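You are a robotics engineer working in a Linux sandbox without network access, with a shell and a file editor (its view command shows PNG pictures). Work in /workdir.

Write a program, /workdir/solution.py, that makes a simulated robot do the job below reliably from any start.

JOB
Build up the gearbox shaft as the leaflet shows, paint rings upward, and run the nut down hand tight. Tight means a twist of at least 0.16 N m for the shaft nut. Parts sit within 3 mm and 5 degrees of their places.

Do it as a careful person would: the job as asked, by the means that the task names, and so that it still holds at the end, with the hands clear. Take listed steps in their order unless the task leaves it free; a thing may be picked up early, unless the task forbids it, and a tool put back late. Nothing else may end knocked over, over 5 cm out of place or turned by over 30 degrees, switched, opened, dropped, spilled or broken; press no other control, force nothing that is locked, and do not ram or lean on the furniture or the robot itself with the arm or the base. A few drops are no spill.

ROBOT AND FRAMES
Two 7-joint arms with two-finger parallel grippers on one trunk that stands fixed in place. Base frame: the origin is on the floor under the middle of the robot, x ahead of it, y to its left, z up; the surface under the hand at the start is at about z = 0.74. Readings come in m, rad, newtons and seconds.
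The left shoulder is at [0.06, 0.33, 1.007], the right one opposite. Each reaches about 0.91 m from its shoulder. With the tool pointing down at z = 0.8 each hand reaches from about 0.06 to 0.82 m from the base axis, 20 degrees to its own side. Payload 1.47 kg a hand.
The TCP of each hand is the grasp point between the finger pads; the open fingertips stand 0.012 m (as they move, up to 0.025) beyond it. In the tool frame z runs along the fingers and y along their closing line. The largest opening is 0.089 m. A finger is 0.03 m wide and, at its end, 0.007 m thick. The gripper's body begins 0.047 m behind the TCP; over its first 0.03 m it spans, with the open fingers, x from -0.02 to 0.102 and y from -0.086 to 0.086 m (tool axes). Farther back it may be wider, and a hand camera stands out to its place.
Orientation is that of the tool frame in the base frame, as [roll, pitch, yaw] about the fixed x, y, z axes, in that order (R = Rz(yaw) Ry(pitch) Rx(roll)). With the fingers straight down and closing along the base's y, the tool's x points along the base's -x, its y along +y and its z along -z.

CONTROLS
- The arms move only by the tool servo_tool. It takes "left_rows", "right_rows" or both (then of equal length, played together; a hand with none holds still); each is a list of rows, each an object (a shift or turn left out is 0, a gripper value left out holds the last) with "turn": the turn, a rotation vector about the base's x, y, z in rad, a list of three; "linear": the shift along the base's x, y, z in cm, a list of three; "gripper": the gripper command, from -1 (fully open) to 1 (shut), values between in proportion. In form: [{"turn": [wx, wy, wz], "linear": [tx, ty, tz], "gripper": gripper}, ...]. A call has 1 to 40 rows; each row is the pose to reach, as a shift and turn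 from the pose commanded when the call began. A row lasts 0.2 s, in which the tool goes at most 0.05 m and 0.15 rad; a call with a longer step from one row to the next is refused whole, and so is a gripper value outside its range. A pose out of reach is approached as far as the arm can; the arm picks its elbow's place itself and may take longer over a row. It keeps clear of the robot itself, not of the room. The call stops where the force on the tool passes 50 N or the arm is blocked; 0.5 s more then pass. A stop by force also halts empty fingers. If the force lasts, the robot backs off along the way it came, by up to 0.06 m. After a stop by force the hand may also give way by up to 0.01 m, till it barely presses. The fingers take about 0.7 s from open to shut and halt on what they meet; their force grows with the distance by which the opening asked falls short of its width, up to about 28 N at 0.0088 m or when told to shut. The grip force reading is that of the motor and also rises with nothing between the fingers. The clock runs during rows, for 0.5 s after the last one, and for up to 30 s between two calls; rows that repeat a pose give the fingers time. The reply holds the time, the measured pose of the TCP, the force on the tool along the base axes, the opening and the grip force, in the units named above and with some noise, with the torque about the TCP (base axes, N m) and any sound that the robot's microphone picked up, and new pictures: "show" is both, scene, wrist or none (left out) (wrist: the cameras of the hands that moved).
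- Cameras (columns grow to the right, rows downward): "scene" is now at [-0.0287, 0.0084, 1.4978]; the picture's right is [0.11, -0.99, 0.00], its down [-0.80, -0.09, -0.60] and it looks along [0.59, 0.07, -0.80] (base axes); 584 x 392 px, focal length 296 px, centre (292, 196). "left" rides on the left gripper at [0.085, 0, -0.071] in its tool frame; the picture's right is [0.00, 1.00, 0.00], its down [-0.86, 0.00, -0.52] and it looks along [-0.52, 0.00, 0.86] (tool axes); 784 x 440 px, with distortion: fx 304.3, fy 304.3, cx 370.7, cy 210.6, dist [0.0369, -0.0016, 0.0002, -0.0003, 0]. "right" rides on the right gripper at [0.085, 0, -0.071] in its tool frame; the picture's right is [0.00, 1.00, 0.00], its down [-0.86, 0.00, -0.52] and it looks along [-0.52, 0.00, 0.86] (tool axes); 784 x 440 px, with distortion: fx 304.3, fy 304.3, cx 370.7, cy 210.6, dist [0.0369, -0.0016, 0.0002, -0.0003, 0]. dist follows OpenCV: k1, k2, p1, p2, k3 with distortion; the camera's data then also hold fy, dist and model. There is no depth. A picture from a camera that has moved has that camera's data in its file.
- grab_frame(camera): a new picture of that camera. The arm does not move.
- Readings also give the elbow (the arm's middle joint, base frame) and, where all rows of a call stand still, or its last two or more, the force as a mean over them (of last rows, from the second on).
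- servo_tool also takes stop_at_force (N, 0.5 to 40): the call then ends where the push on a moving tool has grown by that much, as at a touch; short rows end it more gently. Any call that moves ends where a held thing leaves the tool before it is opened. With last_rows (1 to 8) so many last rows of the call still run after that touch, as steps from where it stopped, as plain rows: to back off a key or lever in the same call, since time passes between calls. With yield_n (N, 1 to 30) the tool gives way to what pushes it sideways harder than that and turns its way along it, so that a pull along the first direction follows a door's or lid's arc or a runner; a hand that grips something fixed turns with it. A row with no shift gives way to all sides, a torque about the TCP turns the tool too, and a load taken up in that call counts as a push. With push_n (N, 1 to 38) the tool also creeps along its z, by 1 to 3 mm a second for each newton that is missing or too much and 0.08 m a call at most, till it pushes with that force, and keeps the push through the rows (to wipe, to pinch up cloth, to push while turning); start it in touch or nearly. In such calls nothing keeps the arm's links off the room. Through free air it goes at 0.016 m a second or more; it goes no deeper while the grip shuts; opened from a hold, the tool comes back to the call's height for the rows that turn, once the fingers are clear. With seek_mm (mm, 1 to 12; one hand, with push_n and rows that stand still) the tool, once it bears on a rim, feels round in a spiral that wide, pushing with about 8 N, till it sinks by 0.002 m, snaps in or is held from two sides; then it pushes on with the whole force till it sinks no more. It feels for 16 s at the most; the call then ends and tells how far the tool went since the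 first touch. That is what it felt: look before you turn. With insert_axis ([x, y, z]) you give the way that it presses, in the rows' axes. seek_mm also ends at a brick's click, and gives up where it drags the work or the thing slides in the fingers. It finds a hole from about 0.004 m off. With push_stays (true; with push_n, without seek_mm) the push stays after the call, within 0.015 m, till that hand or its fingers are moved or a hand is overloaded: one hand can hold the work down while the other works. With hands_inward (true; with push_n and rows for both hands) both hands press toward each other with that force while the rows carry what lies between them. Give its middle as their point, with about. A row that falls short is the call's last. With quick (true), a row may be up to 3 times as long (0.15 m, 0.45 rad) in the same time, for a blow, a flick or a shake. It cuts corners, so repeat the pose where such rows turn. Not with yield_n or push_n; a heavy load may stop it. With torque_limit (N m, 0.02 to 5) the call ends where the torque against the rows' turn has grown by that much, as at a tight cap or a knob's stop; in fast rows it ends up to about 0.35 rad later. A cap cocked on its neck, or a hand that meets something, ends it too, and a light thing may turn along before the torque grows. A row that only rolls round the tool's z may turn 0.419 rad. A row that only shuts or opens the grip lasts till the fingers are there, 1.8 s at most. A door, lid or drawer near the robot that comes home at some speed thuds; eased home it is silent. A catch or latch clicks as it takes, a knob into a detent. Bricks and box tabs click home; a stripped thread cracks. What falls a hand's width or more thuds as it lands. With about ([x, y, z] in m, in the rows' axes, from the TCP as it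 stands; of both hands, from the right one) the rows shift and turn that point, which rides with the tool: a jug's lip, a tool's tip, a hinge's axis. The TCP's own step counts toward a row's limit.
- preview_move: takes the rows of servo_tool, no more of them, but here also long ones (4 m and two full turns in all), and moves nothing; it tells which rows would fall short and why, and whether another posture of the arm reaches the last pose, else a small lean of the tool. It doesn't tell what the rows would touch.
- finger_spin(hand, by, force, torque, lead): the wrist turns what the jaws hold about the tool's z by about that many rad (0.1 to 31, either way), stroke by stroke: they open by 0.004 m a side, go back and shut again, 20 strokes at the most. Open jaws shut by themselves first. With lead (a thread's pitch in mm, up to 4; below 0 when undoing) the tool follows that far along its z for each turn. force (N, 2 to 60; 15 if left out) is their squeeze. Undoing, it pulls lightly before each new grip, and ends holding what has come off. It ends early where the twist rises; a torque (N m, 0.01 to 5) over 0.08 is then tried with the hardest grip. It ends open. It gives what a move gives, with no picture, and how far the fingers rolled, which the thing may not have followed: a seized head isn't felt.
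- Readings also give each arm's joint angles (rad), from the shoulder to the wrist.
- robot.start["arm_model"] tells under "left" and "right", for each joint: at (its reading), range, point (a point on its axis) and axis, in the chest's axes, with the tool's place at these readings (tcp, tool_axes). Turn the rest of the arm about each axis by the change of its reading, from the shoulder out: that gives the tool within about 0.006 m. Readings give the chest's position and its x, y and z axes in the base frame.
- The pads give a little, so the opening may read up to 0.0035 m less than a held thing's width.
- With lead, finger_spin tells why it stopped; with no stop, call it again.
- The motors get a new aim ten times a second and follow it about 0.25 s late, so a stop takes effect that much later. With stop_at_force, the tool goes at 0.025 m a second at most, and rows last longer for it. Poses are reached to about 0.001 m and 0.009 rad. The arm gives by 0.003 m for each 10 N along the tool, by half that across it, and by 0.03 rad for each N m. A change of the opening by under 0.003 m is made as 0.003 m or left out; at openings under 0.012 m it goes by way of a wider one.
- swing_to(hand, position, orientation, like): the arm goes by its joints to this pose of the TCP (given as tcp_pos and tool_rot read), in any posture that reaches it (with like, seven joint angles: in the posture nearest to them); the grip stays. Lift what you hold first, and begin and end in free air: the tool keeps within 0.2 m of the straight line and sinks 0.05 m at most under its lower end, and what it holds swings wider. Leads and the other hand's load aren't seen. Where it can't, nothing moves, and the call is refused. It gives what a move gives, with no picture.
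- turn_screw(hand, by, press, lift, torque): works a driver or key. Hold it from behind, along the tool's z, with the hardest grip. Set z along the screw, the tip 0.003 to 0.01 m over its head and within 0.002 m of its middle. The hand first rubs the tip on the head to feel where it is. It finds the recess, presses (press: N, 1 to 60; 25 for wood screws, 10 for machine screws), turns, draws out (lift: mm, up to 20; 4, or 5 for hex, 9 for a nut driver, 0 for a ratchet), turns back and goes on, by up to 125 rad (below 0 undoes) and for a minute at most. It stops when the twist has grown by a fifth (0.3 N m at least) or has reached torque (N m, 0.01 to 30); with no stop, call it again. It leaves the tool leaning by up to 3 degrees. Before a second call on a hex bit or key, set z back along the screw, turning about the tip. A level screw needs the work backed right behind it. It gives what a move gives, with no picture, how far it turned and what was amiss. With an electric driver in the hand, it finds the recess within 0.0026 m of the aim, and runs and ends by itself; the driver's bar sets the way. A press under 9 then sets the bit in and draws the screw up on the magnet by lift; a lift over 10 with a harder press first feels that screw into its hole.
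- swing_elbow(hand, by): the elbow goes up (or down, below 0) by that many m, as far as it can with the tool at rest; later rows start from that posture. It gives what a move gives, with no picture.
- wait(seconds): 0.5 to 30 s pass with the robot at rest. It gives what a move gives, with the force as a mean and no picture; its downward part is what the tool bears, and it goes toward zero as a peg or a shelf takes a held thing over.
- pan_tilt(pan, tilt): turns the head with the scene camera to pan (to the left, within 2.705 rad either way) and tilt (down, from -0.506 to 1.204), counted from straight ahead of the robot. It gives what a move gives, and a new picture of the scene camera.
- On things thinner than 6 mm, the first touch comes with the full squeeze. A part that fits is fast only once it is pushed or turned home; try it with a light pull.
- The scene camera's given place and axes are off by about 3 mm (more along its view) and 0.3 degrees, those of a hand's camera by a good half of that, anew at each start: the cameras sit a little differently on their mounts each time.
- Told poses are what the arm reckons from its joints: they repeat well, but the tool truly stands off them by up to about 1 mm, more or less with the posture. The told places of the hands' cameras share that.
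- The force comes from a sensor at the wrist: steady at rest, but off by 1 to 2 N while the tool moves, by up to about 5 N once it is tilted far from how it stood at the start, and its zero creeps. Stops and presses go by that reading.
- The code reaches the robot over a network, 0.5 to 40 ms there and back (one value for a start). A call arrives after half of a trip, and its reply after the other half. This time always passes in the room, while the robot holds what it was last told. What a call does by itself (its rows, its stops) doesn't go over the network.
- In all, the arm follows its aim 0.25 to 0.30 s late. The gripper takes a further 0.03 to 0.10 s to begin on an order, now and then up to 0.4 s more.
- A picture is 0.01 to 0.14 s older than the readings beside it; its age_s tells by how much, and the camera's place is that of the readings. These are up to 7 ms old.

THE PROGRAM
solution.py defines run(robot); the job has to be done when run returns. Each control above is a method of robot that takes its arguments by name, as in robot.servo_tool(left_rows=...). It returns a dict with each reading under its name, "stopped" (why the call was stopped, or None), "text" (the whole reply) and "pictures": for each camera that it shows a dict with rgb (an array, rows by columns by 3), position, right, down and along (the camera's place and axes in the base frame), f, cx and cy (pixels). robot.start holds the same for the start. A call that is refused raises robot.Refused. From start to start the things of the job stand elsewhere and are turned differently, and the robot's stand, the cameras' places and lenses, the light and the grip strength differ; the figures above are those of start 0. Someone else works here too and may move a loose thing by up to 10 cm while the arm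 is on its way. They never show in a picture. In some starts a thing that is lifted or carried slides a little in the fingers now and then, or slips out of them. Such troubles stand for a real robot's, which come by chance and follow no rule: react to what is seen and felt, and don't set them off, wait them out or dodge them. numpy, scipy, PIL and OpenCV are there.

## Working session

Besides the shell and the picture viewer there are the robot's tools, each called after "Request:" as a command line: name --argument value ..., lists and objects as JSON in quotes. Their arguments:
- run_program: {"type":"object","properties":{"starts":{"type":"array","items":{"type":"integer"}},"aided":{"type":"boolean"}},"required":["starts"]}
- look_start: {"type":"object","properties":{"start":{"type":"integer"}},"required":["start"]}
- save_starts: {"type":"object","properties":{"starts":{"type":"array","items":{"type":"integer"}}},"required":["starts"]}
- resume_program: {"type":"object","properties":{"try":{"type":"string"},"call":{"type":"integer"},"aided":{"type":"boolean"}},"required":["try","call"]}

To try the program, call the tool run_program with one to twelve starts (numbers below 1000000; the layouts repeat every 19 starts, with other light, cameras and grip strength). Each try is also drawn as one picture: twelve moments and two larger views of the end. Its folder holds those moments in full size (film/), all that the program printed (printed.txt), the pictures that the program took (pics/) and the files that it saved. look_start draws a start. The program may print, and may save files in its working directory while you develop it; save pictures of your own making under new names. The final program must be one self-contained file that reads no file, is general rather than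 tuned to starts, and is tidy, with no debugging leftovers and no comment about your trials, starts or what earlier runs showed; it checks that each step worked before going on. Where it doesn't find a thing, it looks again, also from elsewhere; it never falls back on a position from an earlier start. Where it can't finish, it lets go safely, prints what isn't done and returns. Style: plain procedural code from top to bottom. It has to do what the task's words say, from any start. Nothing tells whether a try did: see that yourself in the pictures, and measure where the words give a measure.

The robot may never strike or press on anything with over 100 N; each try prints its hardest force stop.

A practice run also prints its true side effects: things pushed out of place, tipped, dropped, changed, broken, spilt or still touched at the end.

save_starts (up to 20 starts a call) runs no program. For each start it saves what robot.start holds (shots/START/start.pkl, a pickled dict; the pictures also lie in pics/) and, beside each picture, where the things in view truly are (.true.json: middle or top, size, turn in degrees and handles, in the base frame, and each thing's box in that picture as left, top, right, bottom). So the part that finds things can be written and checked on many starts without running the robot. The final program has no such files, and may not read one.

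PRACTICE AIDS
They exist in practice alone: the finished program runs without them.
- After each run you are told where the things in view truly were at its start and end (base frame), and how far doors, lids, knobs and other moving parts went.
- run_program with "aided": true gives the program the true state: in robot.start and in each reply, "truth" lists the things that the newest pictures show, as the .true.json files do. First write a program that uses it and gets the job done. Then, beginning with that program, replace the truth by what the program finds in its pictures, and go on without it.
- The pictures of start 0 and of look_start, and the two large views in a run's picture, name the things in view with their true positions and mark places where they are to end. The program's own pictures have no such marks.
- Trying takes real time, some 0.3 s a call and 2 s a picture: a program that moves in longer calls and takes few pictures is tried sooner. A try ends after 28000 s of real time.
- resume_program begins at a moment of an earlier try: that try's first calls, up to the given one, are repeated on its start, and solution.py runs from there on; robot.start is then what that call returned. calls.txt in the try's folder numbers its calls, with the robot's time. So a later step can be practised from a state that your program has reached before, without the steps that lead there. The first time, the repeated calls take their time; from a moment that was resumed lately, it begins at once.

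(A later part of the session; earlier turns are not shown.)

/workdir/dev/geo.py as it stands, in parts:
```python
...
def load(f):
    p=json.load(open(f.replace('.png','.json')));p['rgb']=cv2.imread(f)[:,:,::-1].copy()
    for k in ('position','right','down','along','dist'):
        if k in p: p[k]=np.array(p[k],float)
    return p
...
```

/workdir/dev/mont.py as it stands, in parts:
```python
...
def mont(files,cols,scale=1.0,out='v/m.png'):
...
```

```bash
cd /workdir && ls -la . src dev runs | head -100 && cat src/a_head.py src/b_motion.py
```

```text
.:
total 52
drwxr-xr-x  9 agent agent  4096 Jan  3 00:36 .
drwxr-xr-x 22 root  root   4096 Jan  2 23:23 ..
drwxr-xr-x  2 agent agent  4096 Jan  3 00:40 dev
drwxr-xr-x  2 agent agent  4096 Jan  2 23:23 pics
drwxr-xr-x 22 agent agent  4096 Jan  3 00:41 runs
drwxr-xr-x 21 agent agent  4096 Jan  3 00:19 shots
-rw-r--r--  1 agent agent 14414 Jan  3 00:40 solution.py
drwxr-xr-x  2 agent agent  4096 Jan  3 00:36 src
drwxr-xr-x  3 agent agent  4096 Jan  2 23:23 start0
drwxr-xr-x  2 agent agent  4096 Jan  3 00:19 v

dev:
total 24
drwxr-xr-x 2 agent agent 4096 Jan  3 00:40 .
drwxr-xr-x 9 agent agent 4096 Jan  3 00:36 ..
-rw-r--r-- 1 agent agent 2998 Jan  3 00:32 base.py
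-rw-r--r-- 1 agent agent 4071 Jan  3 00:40 collect.py
-rw-r--r-- 1 agent agent 2044 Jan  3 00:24 geo.py
-rw-r--r-- 1 agent agent  626 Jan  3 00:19 mont.py

runs:
total 88
drwxr-xr-x 22 agent agent 4096 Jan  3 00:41 .
drwxr-xr-x  9 agent agent 4096 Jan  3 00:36 ..
drwxr-xr-x  3 agent agent 4096 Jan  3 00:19 002_start1
drwxr-xr-x  4 agent agent 4096 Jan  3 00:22 003_start0
drwxr-xr-x  4 agent agent 4096 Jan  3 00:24 004_start0
drwxr-xr-x  4 agent agent 4096 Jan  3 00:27 005_start0
drwxr-xr-x  4 agent agent 4096 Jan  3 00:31 006_start0
drwxr-xr-x  4 agent agent 4096 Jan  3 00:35 007_start0
drwxr-xr-x  4 agent agent 4096 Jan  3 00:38 008_start1
drwxr-xr-x  4 agent agent 4096 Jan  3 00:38 008_start17
drwxr-xr-x  4 agent agent 4096 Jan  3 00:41 009_start1
drwxr-xr-x  4 agent agent 4096 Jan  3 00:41 009_start10
drwxr-xr-x  4 agent agent 4096 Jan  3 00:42 009_start12
drwxr-xr-x  4 agent agent 4096 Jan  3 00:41 009_start14
drwxr-xr-x  4 agent agent 4096 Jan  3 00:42 009_start15
drwxr-xr-x  4 agent agent 4096 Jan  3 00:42 009_start17
drwxr-xr-x  4 agent agent 4096 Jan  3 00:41 009_start2
drwxr-xr-x  4 agent agent 4096 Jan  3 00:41 009_start3
drwxr-xr-x  4 agent agent 4096 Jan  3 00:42 009_start4
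drwxr-xr-x  4 agent agent 4096 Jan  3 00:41 009_start5
drwxr-xr-x  4 agent agent 4096 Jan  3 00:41 009_start7
drwxr-xr-x  4 agent agent 4096 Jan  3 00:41 009_start8

src:
total 24
drwxr-xr-x 2 agent agent 4096 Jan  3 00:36 .
drwxr-xr-x 9 agent agent 4096 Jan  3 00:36 ..
-rw-r--r-- 1 agent agent  458 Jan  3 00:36 a_head.py
-rw-r--r-- 1 agent agent 9885 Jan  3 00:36 b_motion.py
from types import SimpleNamespace

import cv2
import numpy as np
from scipy import ndimage
from scipy.optimize import least_squares, linear_sum_assignment
from scipy.spatial.transform import Rotation

MM = 0.001
TABLE = 0.74
UP = np.array([0.0, 0.0, 1.0])
HANDS = {"left": 1, "right": -1}
FULL_OPEN = 0.089
LEAN = 0.75
SHAFT_TOP = 0.231
HIGH = TABLE + 0.30
PARKED = (0.36, 0.75, 1.10, 0.6, 0.0)


class Trouble(Exception):
    """A step did not work out."""


# ---------------------------------------------------------------- arm geometry
# A pose is (x, y, z, yaw, lean): the TCP, the way the hand faces, and how far
# the fingers lean forward from straight down.

def heading(yaw):
    return np.array([np.cos(yaw), np.sin(yaw), 0.0])


def unit(vector):
    return vector / max(np.linalg.norm(vector), 1e-9)


def tool_axes(pose):
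    ahead, lean = heading(pose[3]), pose[4]
    z = np.sin(lean) * ahead - np.cos(lean) * UP
    x = -np.cos(lean) * ahead - np.sin(lean) * UP
    return np.column_stack([x, heading(pose[3] + np.pi / 2), z])


def shifted(pose, shift):
    return np.r_[pose[:3] + shift, pose[3:]]


def to_polar(arm, pose):
    """The pose as reach, bearing, height, twist and lean about the shoulder.

    The wrist's end stop lies at twist 0, so twist runs from 0 to a full turn.
    """
    x, y = pose[:2] - arm.shoulder[:2]
    bearing = np.arctan2(y, x)
    twist = arm.side * (pose[3] - bearing) % (2 * np.pi)
    return np.array([np.hypot(x, y), arm.side * bearing, pose[2], twist, pose[4]])


def from_polar(arm, polar):
    reach, bearing, z, twist, lean = polar
    x, y, _ = arm.shoulder + reach * heading(arm.side * bearing)
    return np.array([x, y, z, arm.side * (bearing + twist), lean])


def yaw_at(arm, point, twist):
    x, y = point[:2] - arm.shoulder[:2]
    return np.arctan2(y, x) + arm.side * twist


def fingertip(width):
    """How far the fingertips stand beyond the TCP; they swing on parallel links."""
    return np.sqrt(0.0547 ** 2 - (width / 2 - 0.0095) ** 2) - 0.0297


def finger_drop(lean, width):
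    """How far the fingers' lowest point lies under the TCP."""
    return fingertip(width) * np.cos(lean) + 0.0158 * abs(np.sin(lean))


def forearm(arm, wrist):
    """The forearm's direction, with the elbow up."""
    x, y, z = wrist - arm.shoulder
    span = np.linalg.norm([x, y, z])
    bend = np.arccos(np.clip((0.351 ** 2 + span ** 2 - 0.298 ** 2) / (0.702 * span), -1, 1))
    rise = np.arctan2(z, np.hypot(x, y)) - bend - 0.22
    return np.cos(rise) * heading(np.arctan2(y, x)) + np.sin(rise) * UP


def wrist_of(arm, pose):
    z = tool_axes(pose)[:, 2]
    flange = pose[:3] - 0.247 * z
    along = forearm(arm, flange)
    return flange - 0.076 * unit(along - (along @ z) * z)


def in_reach(arm, pose):
    return 0.19 < np.linalg.norm(wrist_of(arm, pose) - arm.shoulder) < 0.638


def hand_balls(width):
    """Balls (x, y, z, radius) that fill the gripper, in the tool frame."""
    half, tip = width / 2 / MM, fingertip(width) / MM
    finger = [(x, half + 4, tip - z, 4) for x in (-12, -4, 4, 12) for z in (4, 12, 20, 28, 36)]
    finger += [(x, half + 7, tip - z, 7) for x in (-4, 4) for z in (13, 23, 33)]
    finger += [(x, half + 11, tip - 45, 9) for x in (-7, 7)]
    finger += [(0, half + 26, tip - 58, 11), (0, half + 34, tip - 74, 12)]
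    finger += [(4, 28, -72, 28), (4, 22, -110, 32)]
    middle = [(4, 0, -72, 28), (-40, 0, -98, 26), (91, 0, -83, 22), (60, 0, -110, 12)]
    middle += [(0, 0, z, 46) for z in (-150, -185, -220, -255)]
    return np.array(finger + [(x, -y, z, r) for x, y, z, r in finger] + middle) * MM


def arm_balls(arm, pose, width, load=0.0):
    """Balls that fill gripper, wrist, forearm and a held part of radius load."""
    balls = hand_balls(width)
    balls[:, :3] = pose[:3] + balls[:, :3] @ tool_axes(pose).T
    wrist = wrist_of(arm, pose)
    along = forearm(arm, wrist)
    more = [(*(wrist - back * along), 0.07) for back in np.arange(0, 0.3, 0.05)]
    if load:
        middle = pose[:3] + (0.006 - finger_drop(pose[4], width)) * UP
        more += [(*(middle + (load - 0.007) * heading(a)), 0.01) for a in np.arange(0, 6.2, 0.4)]
    return np.vstack([balls, more])


def clearance(balls, posts):
    """The least gap between balls and upright posts (x, y, radius, top)."""
    aside = np.linalg.norm(balls[:, None, :2] - posts[:, :2], axis=2) - posts[:, 2]
    above = balls[:, None, 2] - posts[:, 3]
    return (np.hypot(aside.clip(0), above.clip(0)) - balls[:, None, 3]).min()


def obstacles(job, but=None):
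    """Posts that stand for the shaft, its plate, the leaflet and the loose things."""
    posts = [(*job.shaft[:2], 0.013, TABLE + SHAFT_TOP), (*job.shaft[:2], 0.043, TABLE + 0.12),
             (*job.shaft[:2], 0.033, TABLE + job.stack)] + job.fixtures
    posts += [(*thing.at[:2], thing.kind.radius, thing.at[2] + thing.kind.height)
              for thing in job.things if thing is not but]
    return np.array(posts)


def raised(arm, polar, height):
    """The polar pose at that height or over it, drawn in or out till it is in reach."""
    for change in sorted(np.arange(-0.25, 0.15, 0.01), key=abs):
        moved = np.r_[polar[0] + change, polar[1], max(polar[2], height), polar[3:]]
        if in_reach(arm, from_polar(arm, moved)):
            break
    return moved


def sweep(arm, corners):
    """Poses, one a row, that lead through polar poses."""
    poses = []
    for a, b in zip(corners, corners[1:]):
        reach, bearing, z, twist, lean = b - a
        length = np.linalg.norm([reach, bearing * max(a[0], b[0]), z])
        count = int(np.ceil(max(length / 0.035, np.hypot(bearing + twist, lean) / 0.13) - 1e-3))
        poses += [from_polar(arm, a + (b - a) * (k + 1) / count) for k in range(count)]
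    return poses or [from_polar(arm, corners[-1])]


def routes(job, arm, start, goal, width, load=0.0):
    """Ways from start to goal that touch nothing, the lowest first."""
    posts = obstacles(job)
    a, b = to_polar(arm, start), to_polar(arm, goal)
    ends = [clearance(arm_balls(arm, pose, width, load), posts) for pose in (start, goal)]
    margin = min(0.012, min(ends) - 0.002)
    ways = []
    if abs(a[3] - b[3]) < 2.5:
        ways += [[raised(arm, a, z), raised(arm, b, z)] for z in (0, TABLE + 0.13, HIGH)]
    ways.append([raised(arm, a, HIGH), np.r_[PARKED[:3], a[3], 0], np.r_[PARKED[:3], b[3], 0],
                 raised(arm, b, HIGH)])
    for way in ways:
        poses = sweep(arm, [a] + way + [b])
        if all(in_reach(arm, pose) and clearance(arm_balls(arm, pose, width, load), posts) > margin
               for pose in poses):
            yield poses


# ---------------------------------------------------------------- moving

def reading(job, arm, name):
    return np.array(job.reply[f"{arm.name}_{name}"], float)


def measured_axes(job, arm):
    return Rotation.from_euler("xyz", reading(job, arm, "tool_rot")).as_matrix()


def take_stock(job, arm):
    """Take the measured pose for the commanded one."""
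    arm.axes = measured_axes(job, arm)
    yaw = np.arctan2(-arm.axes[0, 1], arm.axes[1, 1])
    lean = np.arctan2(arm.axes[:, 2] @ heading(yaw), -arm.axes[2, 2])
    arm.pose = np.r_[reading(job, arm, "tcp_pos"), yaw, lean]


def rows_for(arm, poses):
    rows, last = [], np.zeros(3)
    for pose in poses:
        turn = Rotation.from_matrix(tool_axes(pose) @ arm.axes.T).as_rotvec()
        last = min((turn, turn - 2 * np.pi * unit(turn)), key=lambda t: np.linalg.norm(t - last))
        rows.append({"linear": (100 * (pose[:3] - arm.pose[:3])).tolist(), "turn": last.tolist()})
    return rows


def can_follow(job, arm, poses):
    picks = np.unique(np.linspace(0, len(poses) - 1, 40).round().astype(int))
    try:
        reply = job.robot.preview_move(**{f"{arm.name}_rows": rows_for(arm, [poses[k] for k in picks])})
    except job.robot.Refused:
        return False
    return "fall short" not in reply["text"]


def follow(job, arm, poses, width=None, **options):
    """Play the poses as rows. Returns why the arm was stopped, or None."""
    while poses:
        rows = rows_for(arm, poses[:40])
        rows = rows[:next((k for k, row in enumerate(rows) if np.linalg.norm(row["turn"]) > 2.0), 40)]
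        if width is not None:
            rows[0]["gripper"] = float(np.clip(1 - 2 * width / FULL_OPEN, -1, 1))
        job.reply = job.robot.servo_tool(**{f"{arm.name}_rows": rows}, **options)
        start, end, poses = arm.pose, poses[len(rows) - 1], poses[len(rows):]
        arm.pose, arm.axes = end, tool_axes(end)
        stopped, tcp = job.reply["stopped"], reading(job, arm, "tcp_pos")
        if stopped and "row's line" in stopped and np.allclose(start[3:], end[3:]):
            way = unit(end[:3] - start[:3])
            arm.pose = shifted(start, way * ((tcp - start[:3]) @ way))
            return stopped
        if stopped or np.linalg.norm(tcp - end[:3]) > 0.004:
            take_stock(job, arm)
            return stopped or "the arm fell short"
    return None


def slide(job, arm, goal, step=0.02, rest=0, **options):
    """Move in a straight line, at most step a row, and stay for rest rows."""
    change = goal - arm.pose
    change[3] = (change[3] + np.pi) % (2 * np.pi) - np.pi
    count = int(max(np.linalg.norm(change[:3]) / step, np.linalg.norm(change[3:]) / 0.12)) + 1
    poses = [arm.pose + change * min(k + 1, count) / count for k in range(count + rest)]
    return follow(job, arm, poses, **options)


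def travel(job, arm, goal, width=None, load=0.0, onward=()):
    """Go to goal round everything, if the poses onward can be followed from there."""
    widest = max(width or 0.0, float(reading(job, arm, "grip_width")))
    for poses in routes(job, arm, arm.pose, goal, widest, load):
        if can_follow(job, arm, poses + list(onward)):
            stopped = follow(job, arm, poses + poses[-1:], width)
            if stopped:
                raise Trouble(stopped)
            return True
    return False


def park(job, arm):
    goal = from_polar(arm, np.r_[PARKED[:3], to_polar(arm, arm.pose)[3], 0])
    if np.linalg.norm(goal[:3] - arm.pose[:3]) > 0.01 and not travel(job, arm, goal):
        raise Trouble(f"the {arm.name} arm finds no way back to its side")


def make_room(job, arm):
    for other in job.arms:
        if other is not arm:
            park(job, other)
```

```bash
cd /workdir && cat dev/collect.py dev/geo.py dev/mont.py
```

```text
import pickle
def _proj(p,P):
    c=(P-p['position'])@np.array([p['right'],p['down'],p['along']]).T
    return c[...,:2]/c[...,2:]*p['f']+[p['cx'],p['cy']]
def rough(p):
    X,Y=np.meshgrid(np.arange(.25,1.3,.005),np.arange(-.7,.7,.005),indexing='ij')
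    uv=_proj(p,np.dstack([X,Y,X*0+TABLE+.008])).astype(np.float32)
    im=cv2.remap(p['rgb'],uv[...,0],uv[...,1],cv2.INTER_LINEAR).astype(np.float32)+8
    blue=(im[...,2]>1.25*im[...,0]).astype(np.float32)
    warm=(im[...,0]>1.15*im[...,2]).astype(np.float32)
    s=cv2.blur(blue,(25,25),borderType=cv2.BORDER_CONSTANT)*cv2.blur(warm,(61,61),borderType=cv2.BORDER_CONSTANT)*(X<.85)*(X>.36)
    k=np.unravel_index(s.argmax(),s.shape)
    sh=np.array([X[k],Y[k],TABLE])
    wood=np.median(im[(abs(X-sh[0])<.2)&(abs(Y-sh[1])<.4)],axis=0)
    pale=((im[...,2]>1.9*wood[2])&(im[...,0]>1.1*wood[0])&(X>sh[0]+.05)&(abs(Y-sh[1])<.45)).astype(np.uint8)
    pale=cv2.morphologyEx(cv2.morphologyEx(pale,cv2.MORPH_CLOSE,np.ones((1,15),np.uint8)),cv2.MORPH_OPEN,np.ones((1,15),np.uint8))
    lab,n=ndimage.label(pale);m=lab==1+np.argmax(np.bincount(lab.ravel())[1:])
    cols=np.where(m.any(0))[0];x=X[m.argmax(0)[cols],0];y=Y[0,cols]
    ok=x<np.percentile(x,30)+.05
    from scipy.stats import siegelslopes
    sl,ic=siegelslopes(x[ok],y[ok]);ok=abs(x-sl*y-ic)<.015
    return sh,(sl,ic,y[ok].min(),y[ok].max())
def run(robot):
    job=SimpleNamespace(robot=robot,reply=robot.start,stack=.046,things=[],fixtures=[])
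    job.arms=[SimpleNamespace(name=n,side=s,shoulder=np.array([.06,.33*s,1.007])) for n,s in HANDS.items()]
    for a in job.arms: take_stock(job,a)
    T=robot.start['truth'];D=dict(truth=T,survey=[],look=[],shaft=[],hover=[])
    for a in job.arms: follow(job,a,sweep(a,[to_polar(a,a.pose),np.array(PARKED)]))
    p=robot.grab_frame(camera='scene')['pictures']['scene'];D['scene']=p
    job.shaft,lf=rough(p);D['rough']=(job.shaft,lf);print(job.shaft,lf)
    job.fixtures=[(*job.shaft[:2],.09,TABLE+.014)]+[(lf[0]*y+lf[1]+.6*h,y,.02,TABLE+h) for y in np.arange(lf[2],lf[3]+.02,.03) for h in np.arange(.03,.31,.04)]
    job.things=[SimpleNamespace(at=np.r_[t['centre'][:2],t['foot_top_z'][0]],kind=SimpleNamespace(radius=t['size'][0]/2,height=t['size'][2]),t=t) for t in T]
    def snap(a):
        r=robot.grab_frame(camera=a.name);p=r['pictures'][a.name];p['tcp']=reading(job,a,'tcp_pos');p['axes']=measured_axes(job,a);p['hand']=a.name;p['truth']=r.get('truth');p['width']=float(reading(job,a,'grip_width'));return p
    def view(a,pt,lean,twist,dist,off=.33):
        yaw=yaw_at(a,pt,twist);pose=np.r_[0,0,0,yaw,lean];al=lean+off
        return shifted(pose,pt-dist*(np.sin(al)*heading(yaw)-np.cos(al)*UP)-tool_axes(pose)@[.085,0,-.071])
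    def trav(a,g,w):
        try: return travel(job,a,g,w)
        except Trouble as e: print('TROUBLE',e,g,[l for l in job.reply['text'].split('\n') if 'reach' in l or 'joint' in l])
    def goview(a,pt,dist,leans,twists,off=.33,w=FULL_OPEN):
        for lean in leans:
            for tw in twists:
                g=view(a,pt,lean,tw,dist,off)
                if .3<to_polar(a,g)[3]<6 and in_reach(a,g) and clearance(arm_balls(a,g,w),obstacles(job))>.012 and trav(a,g,w): return True
        print('no view',a.name,pt)
    rng=np.random.default_rng(int(abs(job.shaft[0]*1e4+job.shaft[1]*1e6)))
    for a in job.arms:
        make_room(job,a)
        for dx,dy in ((-.12,.36),(.12,.36),(.12,.11),(-.12,.11)):
            if goview(a,job.shaft+[dx,a.side*dy,0],.40,(0,.2,.4),(.45,.7,1.)): D['survey'].append(snap(a))
        for tw,d in ((.5,.33),(1.7,.33)):
            if goview(a,job.shaft+[0,0,.231],.135,(0,.2),(tw,),off=.5): D['shaft'].append(snap(a))
        mine=[t for t in job.things if (t.at[1]-job.shaft[1])*a.side>0]
        for t in mine:
            if rng.random()<.55:
                if goview(a,t.at+[0,0,.01],.16,(0,.25,.5),(.5,1.,1.5,2.)): D['look'].append((t.t,snap(a)))
                if rng.random()<.4 and goview(a,t.at+[0,0,0.005],.135,(LEAN,),(.5,1.,1.5),off=.25): D['hover'].append((t.t,snap(a)))
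    pickle.dump(D,open('data.pkl','wb'))
import numpy as np, cv2, json, pickle
def K(p): return np.array([[p['f'],0,p['cx']],[0,p.get('fy',p['f']),p['cy']],[0,0,1.]])
def Rm(p): return np.array([p['right'],p['down'],p['along']],float)
def ray(p,uv):
    uv=np.array(uv,float).reshape(-1,1,2)
    n=cv2.undistortPoints(uv,K(p),np.array(p.get('dist',[0]*5),float)).reshape(-1,2)
    return np.c_[n,np.ones(len(n))]@Rm(p)
def onz(p,uv,z):
    d=ray(p,uv);o=np.array(p['position'])
    return o+d*((z-o[2])/d[:,2:3])
def proj(p,P):
    P=np.array(P,float).reshape(-1,3)
    c=(P-np.array(p['position']))@Rm(p).T
    return cv2.projectPoints(c,np.zeros(3),np.zeros(3),K(p),np.array(p.get('dist',[0]*5),float))[0].reshape(-1,2)
def load(f):
    p=json.load(open(f.replace('.png','.json')));p['rgb']=cv2.imread(f)[:,:,::-1].copy()
    for k in ('position','right','down','along','dist'):
        if k in p: p[k]=np.array(p[k],float)
    return p
def tri(obs):
    A=np.zeros((3,3));b=np.zeros(3)
    for p,uv in obs:
        d=ray(p,uv)[0];d/=np.linalg.norm(d);M=np.eye(3)-np.outer(d,d);A+=M;b+=M@p['position']
    return np.linalg.solve(A,b)
def rect(p,o,ex,ey,xr,yr,res,grid=0.01,gamma=1.):
    xs=np.arange(xr[0],xr[1],res);ys=np.arange(yr[0],yr[1],res)
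    X,Y=np.meshgrid(xs,ys)
    P=np.array(o)+X[...,None]*np.array(ex)+Y[...,None]*np.array(ey)
    uv=proj(p,P.reshape(-1,3)).reshape(X.shape+(2,)).astype(np.float32)
    im=cv2.remap(p['rgb'][:,:,::-1].copy(),uv[...,0],uv[...,1],cv2.INTER_CUBIC)
    im=(255*(im/255.)**gamma).astype(np.uint8)
    if grid:
        ov=im.copy()
        for k in range(int(np.ceil(xr[0]/grid)),int(xr[1]/grid)+1):
            c=int(round((k*grid-xr[0])/res));cv2.line(ov,(c,0),(c,len(ys)),(0,255,255),1);cv2.putText(im,str(int(round(k*grid*1000))),(c,12),0,.35,(0,0,255))
        for k in range(int(np.ceil(yr[0]/grid)),int(yr[1]/grid)+1):
            c=int(round((k*grid-yr[0])/res));cv2.line(ov,(0,c),(len(xs),c),(0,255,255),1);cv2.putText(im,str(int(round(k*grid*1000))),(0,c),0,.35,(0,0,255))
        im=cv2.addWeighted(im,.8,ov,.2,0)
    return im
import cv2,numpy as np,sys
def mont(files,cols,scale=1.0,out='v/m.png'):
    ims=[cv2.imread(f) if isinstance(f,str) else f for f in files]
    ims=[cv2.resize(i,None,fx=scale,fy=scale,interpolation=cv2.INTER_AREA if scale<1 else cv2.INTER_CUBIC) for i in ims]
    h=max(i.shape[0] for i in ims);w=max(i.shape[1] for i in ims)
    rows=(len(ims)+cols-1)//cols
    M=np.zeros((rows*h,cols*w,3),np.uint8)
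    for k,i in enumerate(ims):
        M[k//cols*h:k//cols*h+i.shape[0],k%cols*w:k%cols*w+i.shape[1]]=i
    cv2.imwrite(out,M)
if __name__=='__main__':
    mont(sys.argv[4:],int(sys.argv[2]),float(sys.argv[3]),sys.argv[1])
```

```bash
cd /workdir && cat dev/base.py; python3 -c "
import pickle,numpy as np
D=pickle.load(open('runs/009_start1/data.pkl','rb'))
for t in D['truth']: print(t)
p=D['survey'][0]
print({k:(v if k not in('rgb','truth') else None) for k,v in p.items()})
for s in (1,2,3,4,5,7,8,10,12,14,15,17):
    D=pickle.load(open(f'runs/009_start{s}/data.pkl','rb'));print(s,[len(D[k]) for k in ('survey','shaft','look','hover')])
"; ls runs/009_start1 start0/pics
```

```text
import numpy as np, cv2, time, pickle
from scipy.spatial.transform import Rotation as Rot
DOWN = np.array([[-1.,0,0],[0,1,0],[0,0,-1]])
S = {}
def tool(yaw=0., tilt=0.):
    return Rot.from_rotvec([0,0,yaw]).as_matrix() @ Rot.from_rotvec([0,-tilt,0]).as_matrix() @ DOWN
def init(robot):
    S['r']=robot.start
    for h in ('left','right'):
        S[h]=[np.array(robot.start[h+'_tcp_pos']),Rot.from_euler('xyz',robot.start[h+'_tool_rot']).as_matrix()]
def meas(h):
    r=S['r'];return np.array(r[h+'_tcp_pos']),Rot.from_euler('xyz',r[h+'_tool_rot']).as_matrix()
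def move(robot,h,p=None,R=None,grip=None,step=.04,astep=.13,hold=0,**kw):
    p0,R0=meas(h)
    p=p0 if p is None else np.array(p,float);R=R0 if R is None else R
    d=p-p0;w=Rot.from_matrix(R@R0.T).as_rotvec()
    n=int(max(1,np.ceil(np.linalg.norm(d)/step),np.ceil(np.linalg.norm(w)/astep)))
    rows=[dict(linear=list(map(float,d*100*k/n)),turn=list(map(float,w*k/n))) for k in list(range(1,n+1))+[n]*hold]
    if grip is not None: rows[0]['gripper']=grip
    S['r']=robot.servo_tool(**{h+'_rows':rows},**kw)
    return S['r']
def rep(h,tag=''):
    r=S['r'];print(tag,'t',r['clock'],r[h+'_tcp_pos'],r[h+'_tool_rot'],'F',r[h+'_wrist_force'],'T',r[h+'_torque'],'w',r[h+'_grip_width'],r[h+'_gripper_force'],r['stopped'])
def notes(r):
    keys=('clock','left_','right_','chest','head pan','left joints allow','right joints allow','pictures')
    return [l for l in r['text'].split('\n') if not l.startswith(keys)]
def tipz(w): return .012-.042+np.sqrt(.0547**2-(w/2-.0095)**2)
def corner(R,w):
    return R@np.array([.012,0,tipz(w)-.0035])-[0,0,.0035]
def rep(h,tag=''):
    r=S['r'];print(tag,'t',r['clock'],r[h+'_tcp_pos'],'F',r[h+'_wrist_force'],'T',r[h+'_torque'],'w',r[h+'_grip_width'],r[h+'_gripper_force'],r['stopped'] or '',notes(r) or '')
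def jrep(h): print('   q',S['r'][h+'_joint angles'],S['r'][h+'_elbow'])
def tr(r,name,p):
    T=[t for t in r.get('truth',[]) if name in t['name']]
    if T:
        t=min(T,key=lambda t:np.linalg.norm(np.array(t['centre'])-p));print('   truth',t['centre'],t['tilt'],t['foot_top_z'])
np.set_printoptions(precision=2,suppress=True,linewidth=200)
def mv(robot,h,p=None,R=None,grip=None,step=.04,astep=.13,hold=0,**kw):
    p0,R0=S[h]
    p=p0 if p is None else np.array(p,float);R=R0 if R is None else R
    d=p-p0;w=Rot.from_matrix(R@R0.T).as_rotvec()
    n=int(max(1,np.ceil(np.linalg.norm(d)/step),np.ceil(np.linalg.norm(w)/astep)))
    rows=[dict(linear=list(map(float,d*100*k/n)),turn=list(map(float,w*k/n))) for k in list(range(1,n+1))+[n]*hold]
    if grip is not None: rows[0]['gripper']=grip
    r=S['r']=robot.servo_tool(**{h+'_rows':rows},**kw)
    S[h]=[p,R]
    if r['stopped']:
        m=meas(h)[0];S[h]=[p0+d*((m-p0)@d)/(d@d),R]
    return r
def er(h,tag=''):
    r=S['r'];p,R=meas(h);print(tag,r['clock'],p*1000,'e',(p-S[h][0])*1000,Rot.from_matrix(R@S[h][1].T).as_rotvec()*1000,'F',r[h+'_wrist_force'],'T',r[h+'_torque'],'w',r[h+'_grip_width'],(r['stopped'] or '')[:18])
{'name': 'thrust washer', 'centre': [0.544, 0.202, 0.754], 'size': [0.048, 0.048, 0.004], 'yaw': -76.0, 'tilt': 0, 'foot_top_z': [0.752, 0.756]}
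{'name': 'needle bearing', 'centre': [0.746, -0.11, 0.754], 'size': [0.032, 0.032, 0.028], 'yaw': 91.0, 'tilt': 0, 'foot_top_z': [0.74, 0.768]}
{'name': 'red-ringed gear', 'centre': [0.578, 0.303, 0.754], 'size': [0.083, 0.083, 0.028], 'yaw': -12.0, 'tilt': 0, 'foot_top_z': [0.74, 0.768]}
{'name': 'brass synchro ring', 'centre': [0.494, -0.321, 0.744], 'size': [0.054, 0.054, 0.008], 'yaw': -88.0, 'tilt': 0, 'foot_top_z': [0.74, 0.748]}
{'name': 'synchro hub', 'centre': [0.44, 0.371, 0.746], 'size': [0.053, 0.053, 0.012], 'yaw': 141.0, 'tilt': 0, 'foot_top_z': [0.74, 0.752]}
{'name': 'shift sleeve', 'centre': [0.613, -0.197, 0.752], 'size': [0.064, 0.064, 0.024], 'yaw': -70.0, 'tilt': 0, 'foot_top_z': [0.74, 0.764]}
{'name': 'brass synchro ring', 'centre': [0.688, 0.23, 0.744], 'size': [0.054, 0.054, 0.008], 'yaw': -137.0, 'tilt': 0, 'foot_top_z': [0.74, 0.748]}
{'name': 'needle bearing', 'centre': [0.533, 0.414, 0.754], 'size': [0.032, 0.032, 0.028], 'yaw': -18.0, 'tilt': 0, 'foot_top_z': [0.74, 0.768]}
{'name': 'yellow-ringed gear', 'centre': [0.602, -0.313, 0.754], 'size': [0.073, 0.073, 0.028], 'yaw': -80.0, 'tilt': 0, 'foot_top_z': [0.74, 0.768]}
{'name': 'thrust washer', 'centre': [0.473, -0.11, 0.754], 'size': [0.048, 0.048, 0.004], 'yaw': -58.0, 'tilt': 0, 'foot_top_z': [0.752, 0.756]}
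{'name': 'green-ringed gear', 'centre': [0.725, 0.053, 0.749], 'size': [0.064, 0.064, 0.019], 'yaw': 105.0, 'tilt': 0, 'foot_top_z': [0.74, 0.759]}
{'name': 'spacer tube', 'centre': [0.447, -0.394, 0.748], 'size': [0.031, 0.031, 0.016], 'yaw': -65.0, 'tilt': 0, 'foot_top_z': [0.74, 0.756]}
{'name': 'blue-ringed gear', 'centre': [0.609, -0.098, 0.749], 'size': [0.058, 0.058, 0.019], 'yaw': -39.0, 'tilt': 0, 'foot_top_z': [0.74, 0.759]}
{'name': 'ball bearing', 'centre': [0.724, 0.354, 0.747], 'size': [0.047, 0.047, 0.014], 'yaw': 95.0, 'tilt': 0, 'foot_top_z': [0.74, 0.754]}
{'name': 'white-ringed gear', 'centre': [0.6, 0.449, 0.749], 'size': [0.053, 0.053, 0.019], 'yaw': -92.0, 'tilt': 0, 'foot_top_z': [0.74, 0.759]}
{'name': 'dark lock washer', 'centre': [0.409, -0.205, 0.754], 'size': [0.034, 0.034, 0.004], 'yaw': -77.0, 'tilt': 0, 'foot_top_z': [0.752, 0.756]}
{'position': array([0.3665, 0.3324, 1.1165]), 'right': array([-0.6004,  0.7996,  0.0014]), 'down': array([0.6839, 0.5126, 0.519 ]), 'along': array([ 0.4144,  0.3126, -0.8547]), 'f': 304.3, 'cx': 370.7, 'cy': 210.6, 'fy': 304.3, 'dist': array([ 0.0369, -0.0016,  0.0002, -0.0003,  0.    ]), 'model': 'radial', 'age_s': 0.055, 'rgb': None, 'tcp': array([0.4346, 0.3827, 1.0471]), 'axes': array([[-0.80053834, -0.59927733,  0.00224773],
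       [-0.59926819,  0.80053991,  0.00367207],
       [-0.00399999,  0.00159264, -0.99999073]]), 'hand': 'left', 'truth': None, 'width': 0.0889}
1 [8, 4, 10, 4]
2 [8, 2, 7, 2]
3 [8, 4, 8, 2]
4 [8, 4, 6, 1]
5 [8, 2, 6, 1]
7 [8, 4, 5, 0]
8 [8, 3, 4, 4]
10 [8, 3, 9, 3]
12 [8, 3, 7, 2]
14 [8, 4, 10, 3]
15 [8, 4, 10, 2]
17 [8, 3, 8, 3]
runs/009_start1:
calls.txt
data.pkl
film
film.png
pics
printed.txt
solution.py

start0/pics:
000_left.json
000_left.png
000_right.json
000_right.png
000_scene.json
000_scene.png
```

View /workdir/start0/pics/000_scene.png

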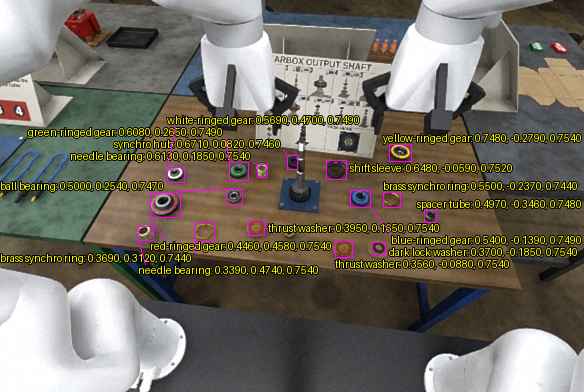

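```bash
cd /workdir && cat > dev/show1.py <<'E'
import pickle,sys,numpy as np
sys.path.insert(0,'dev')
from mont import mont
D=pickle.load(open(f'runs/009_start{sys.argv[1]}/data.pkl','rb'))
mont([p['rgb'][:,:,::-1] for p in D['survey']],2,1.0,'v/m.png')
E
python3 dev/show1.py 1
```

```text
(no output)
```

View /workdir/v/m.png

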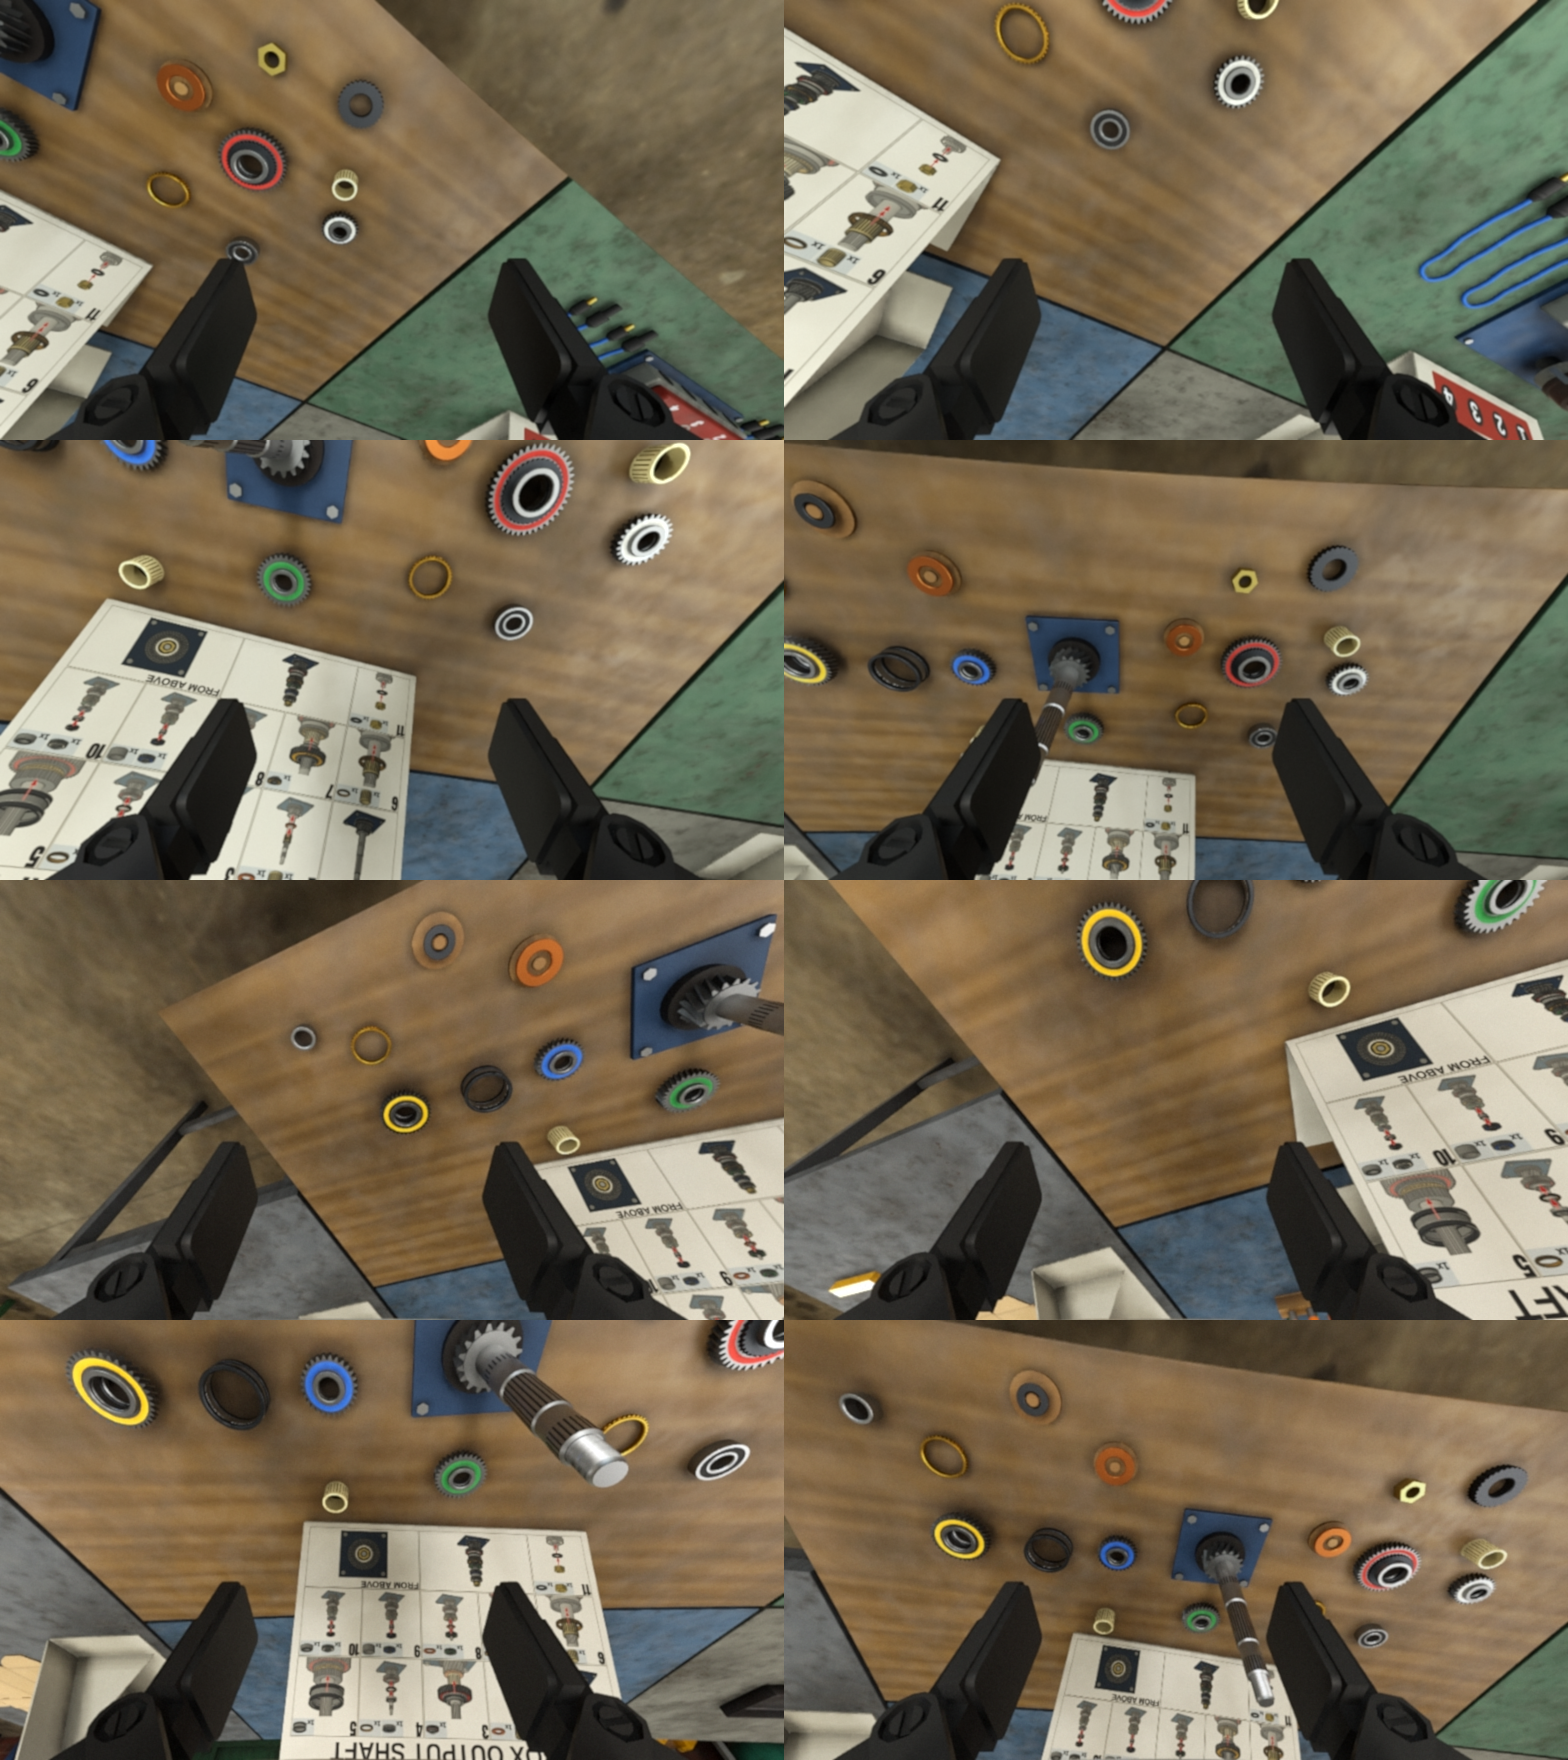

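```bash
cd /workdir && cat > dev/show2.py <<'E'
import pickle,sys,numpy as np
sys.path.insert(0,'dev')
from mont import mont
ims=[]
for s in (1,2,3,4,5,7,8,10,12,14,15,17):
    D=pickle.load(open(f'runs/009_start{s}/data.pkl','rb'))
    ims.append(D['survey'][0 if s%2 else 4]['rgb'][:,:,::-1])
mont(ims,3,.66,'v/m.png')
E
python3 dev/show2.py
```

```text
(no output)
```

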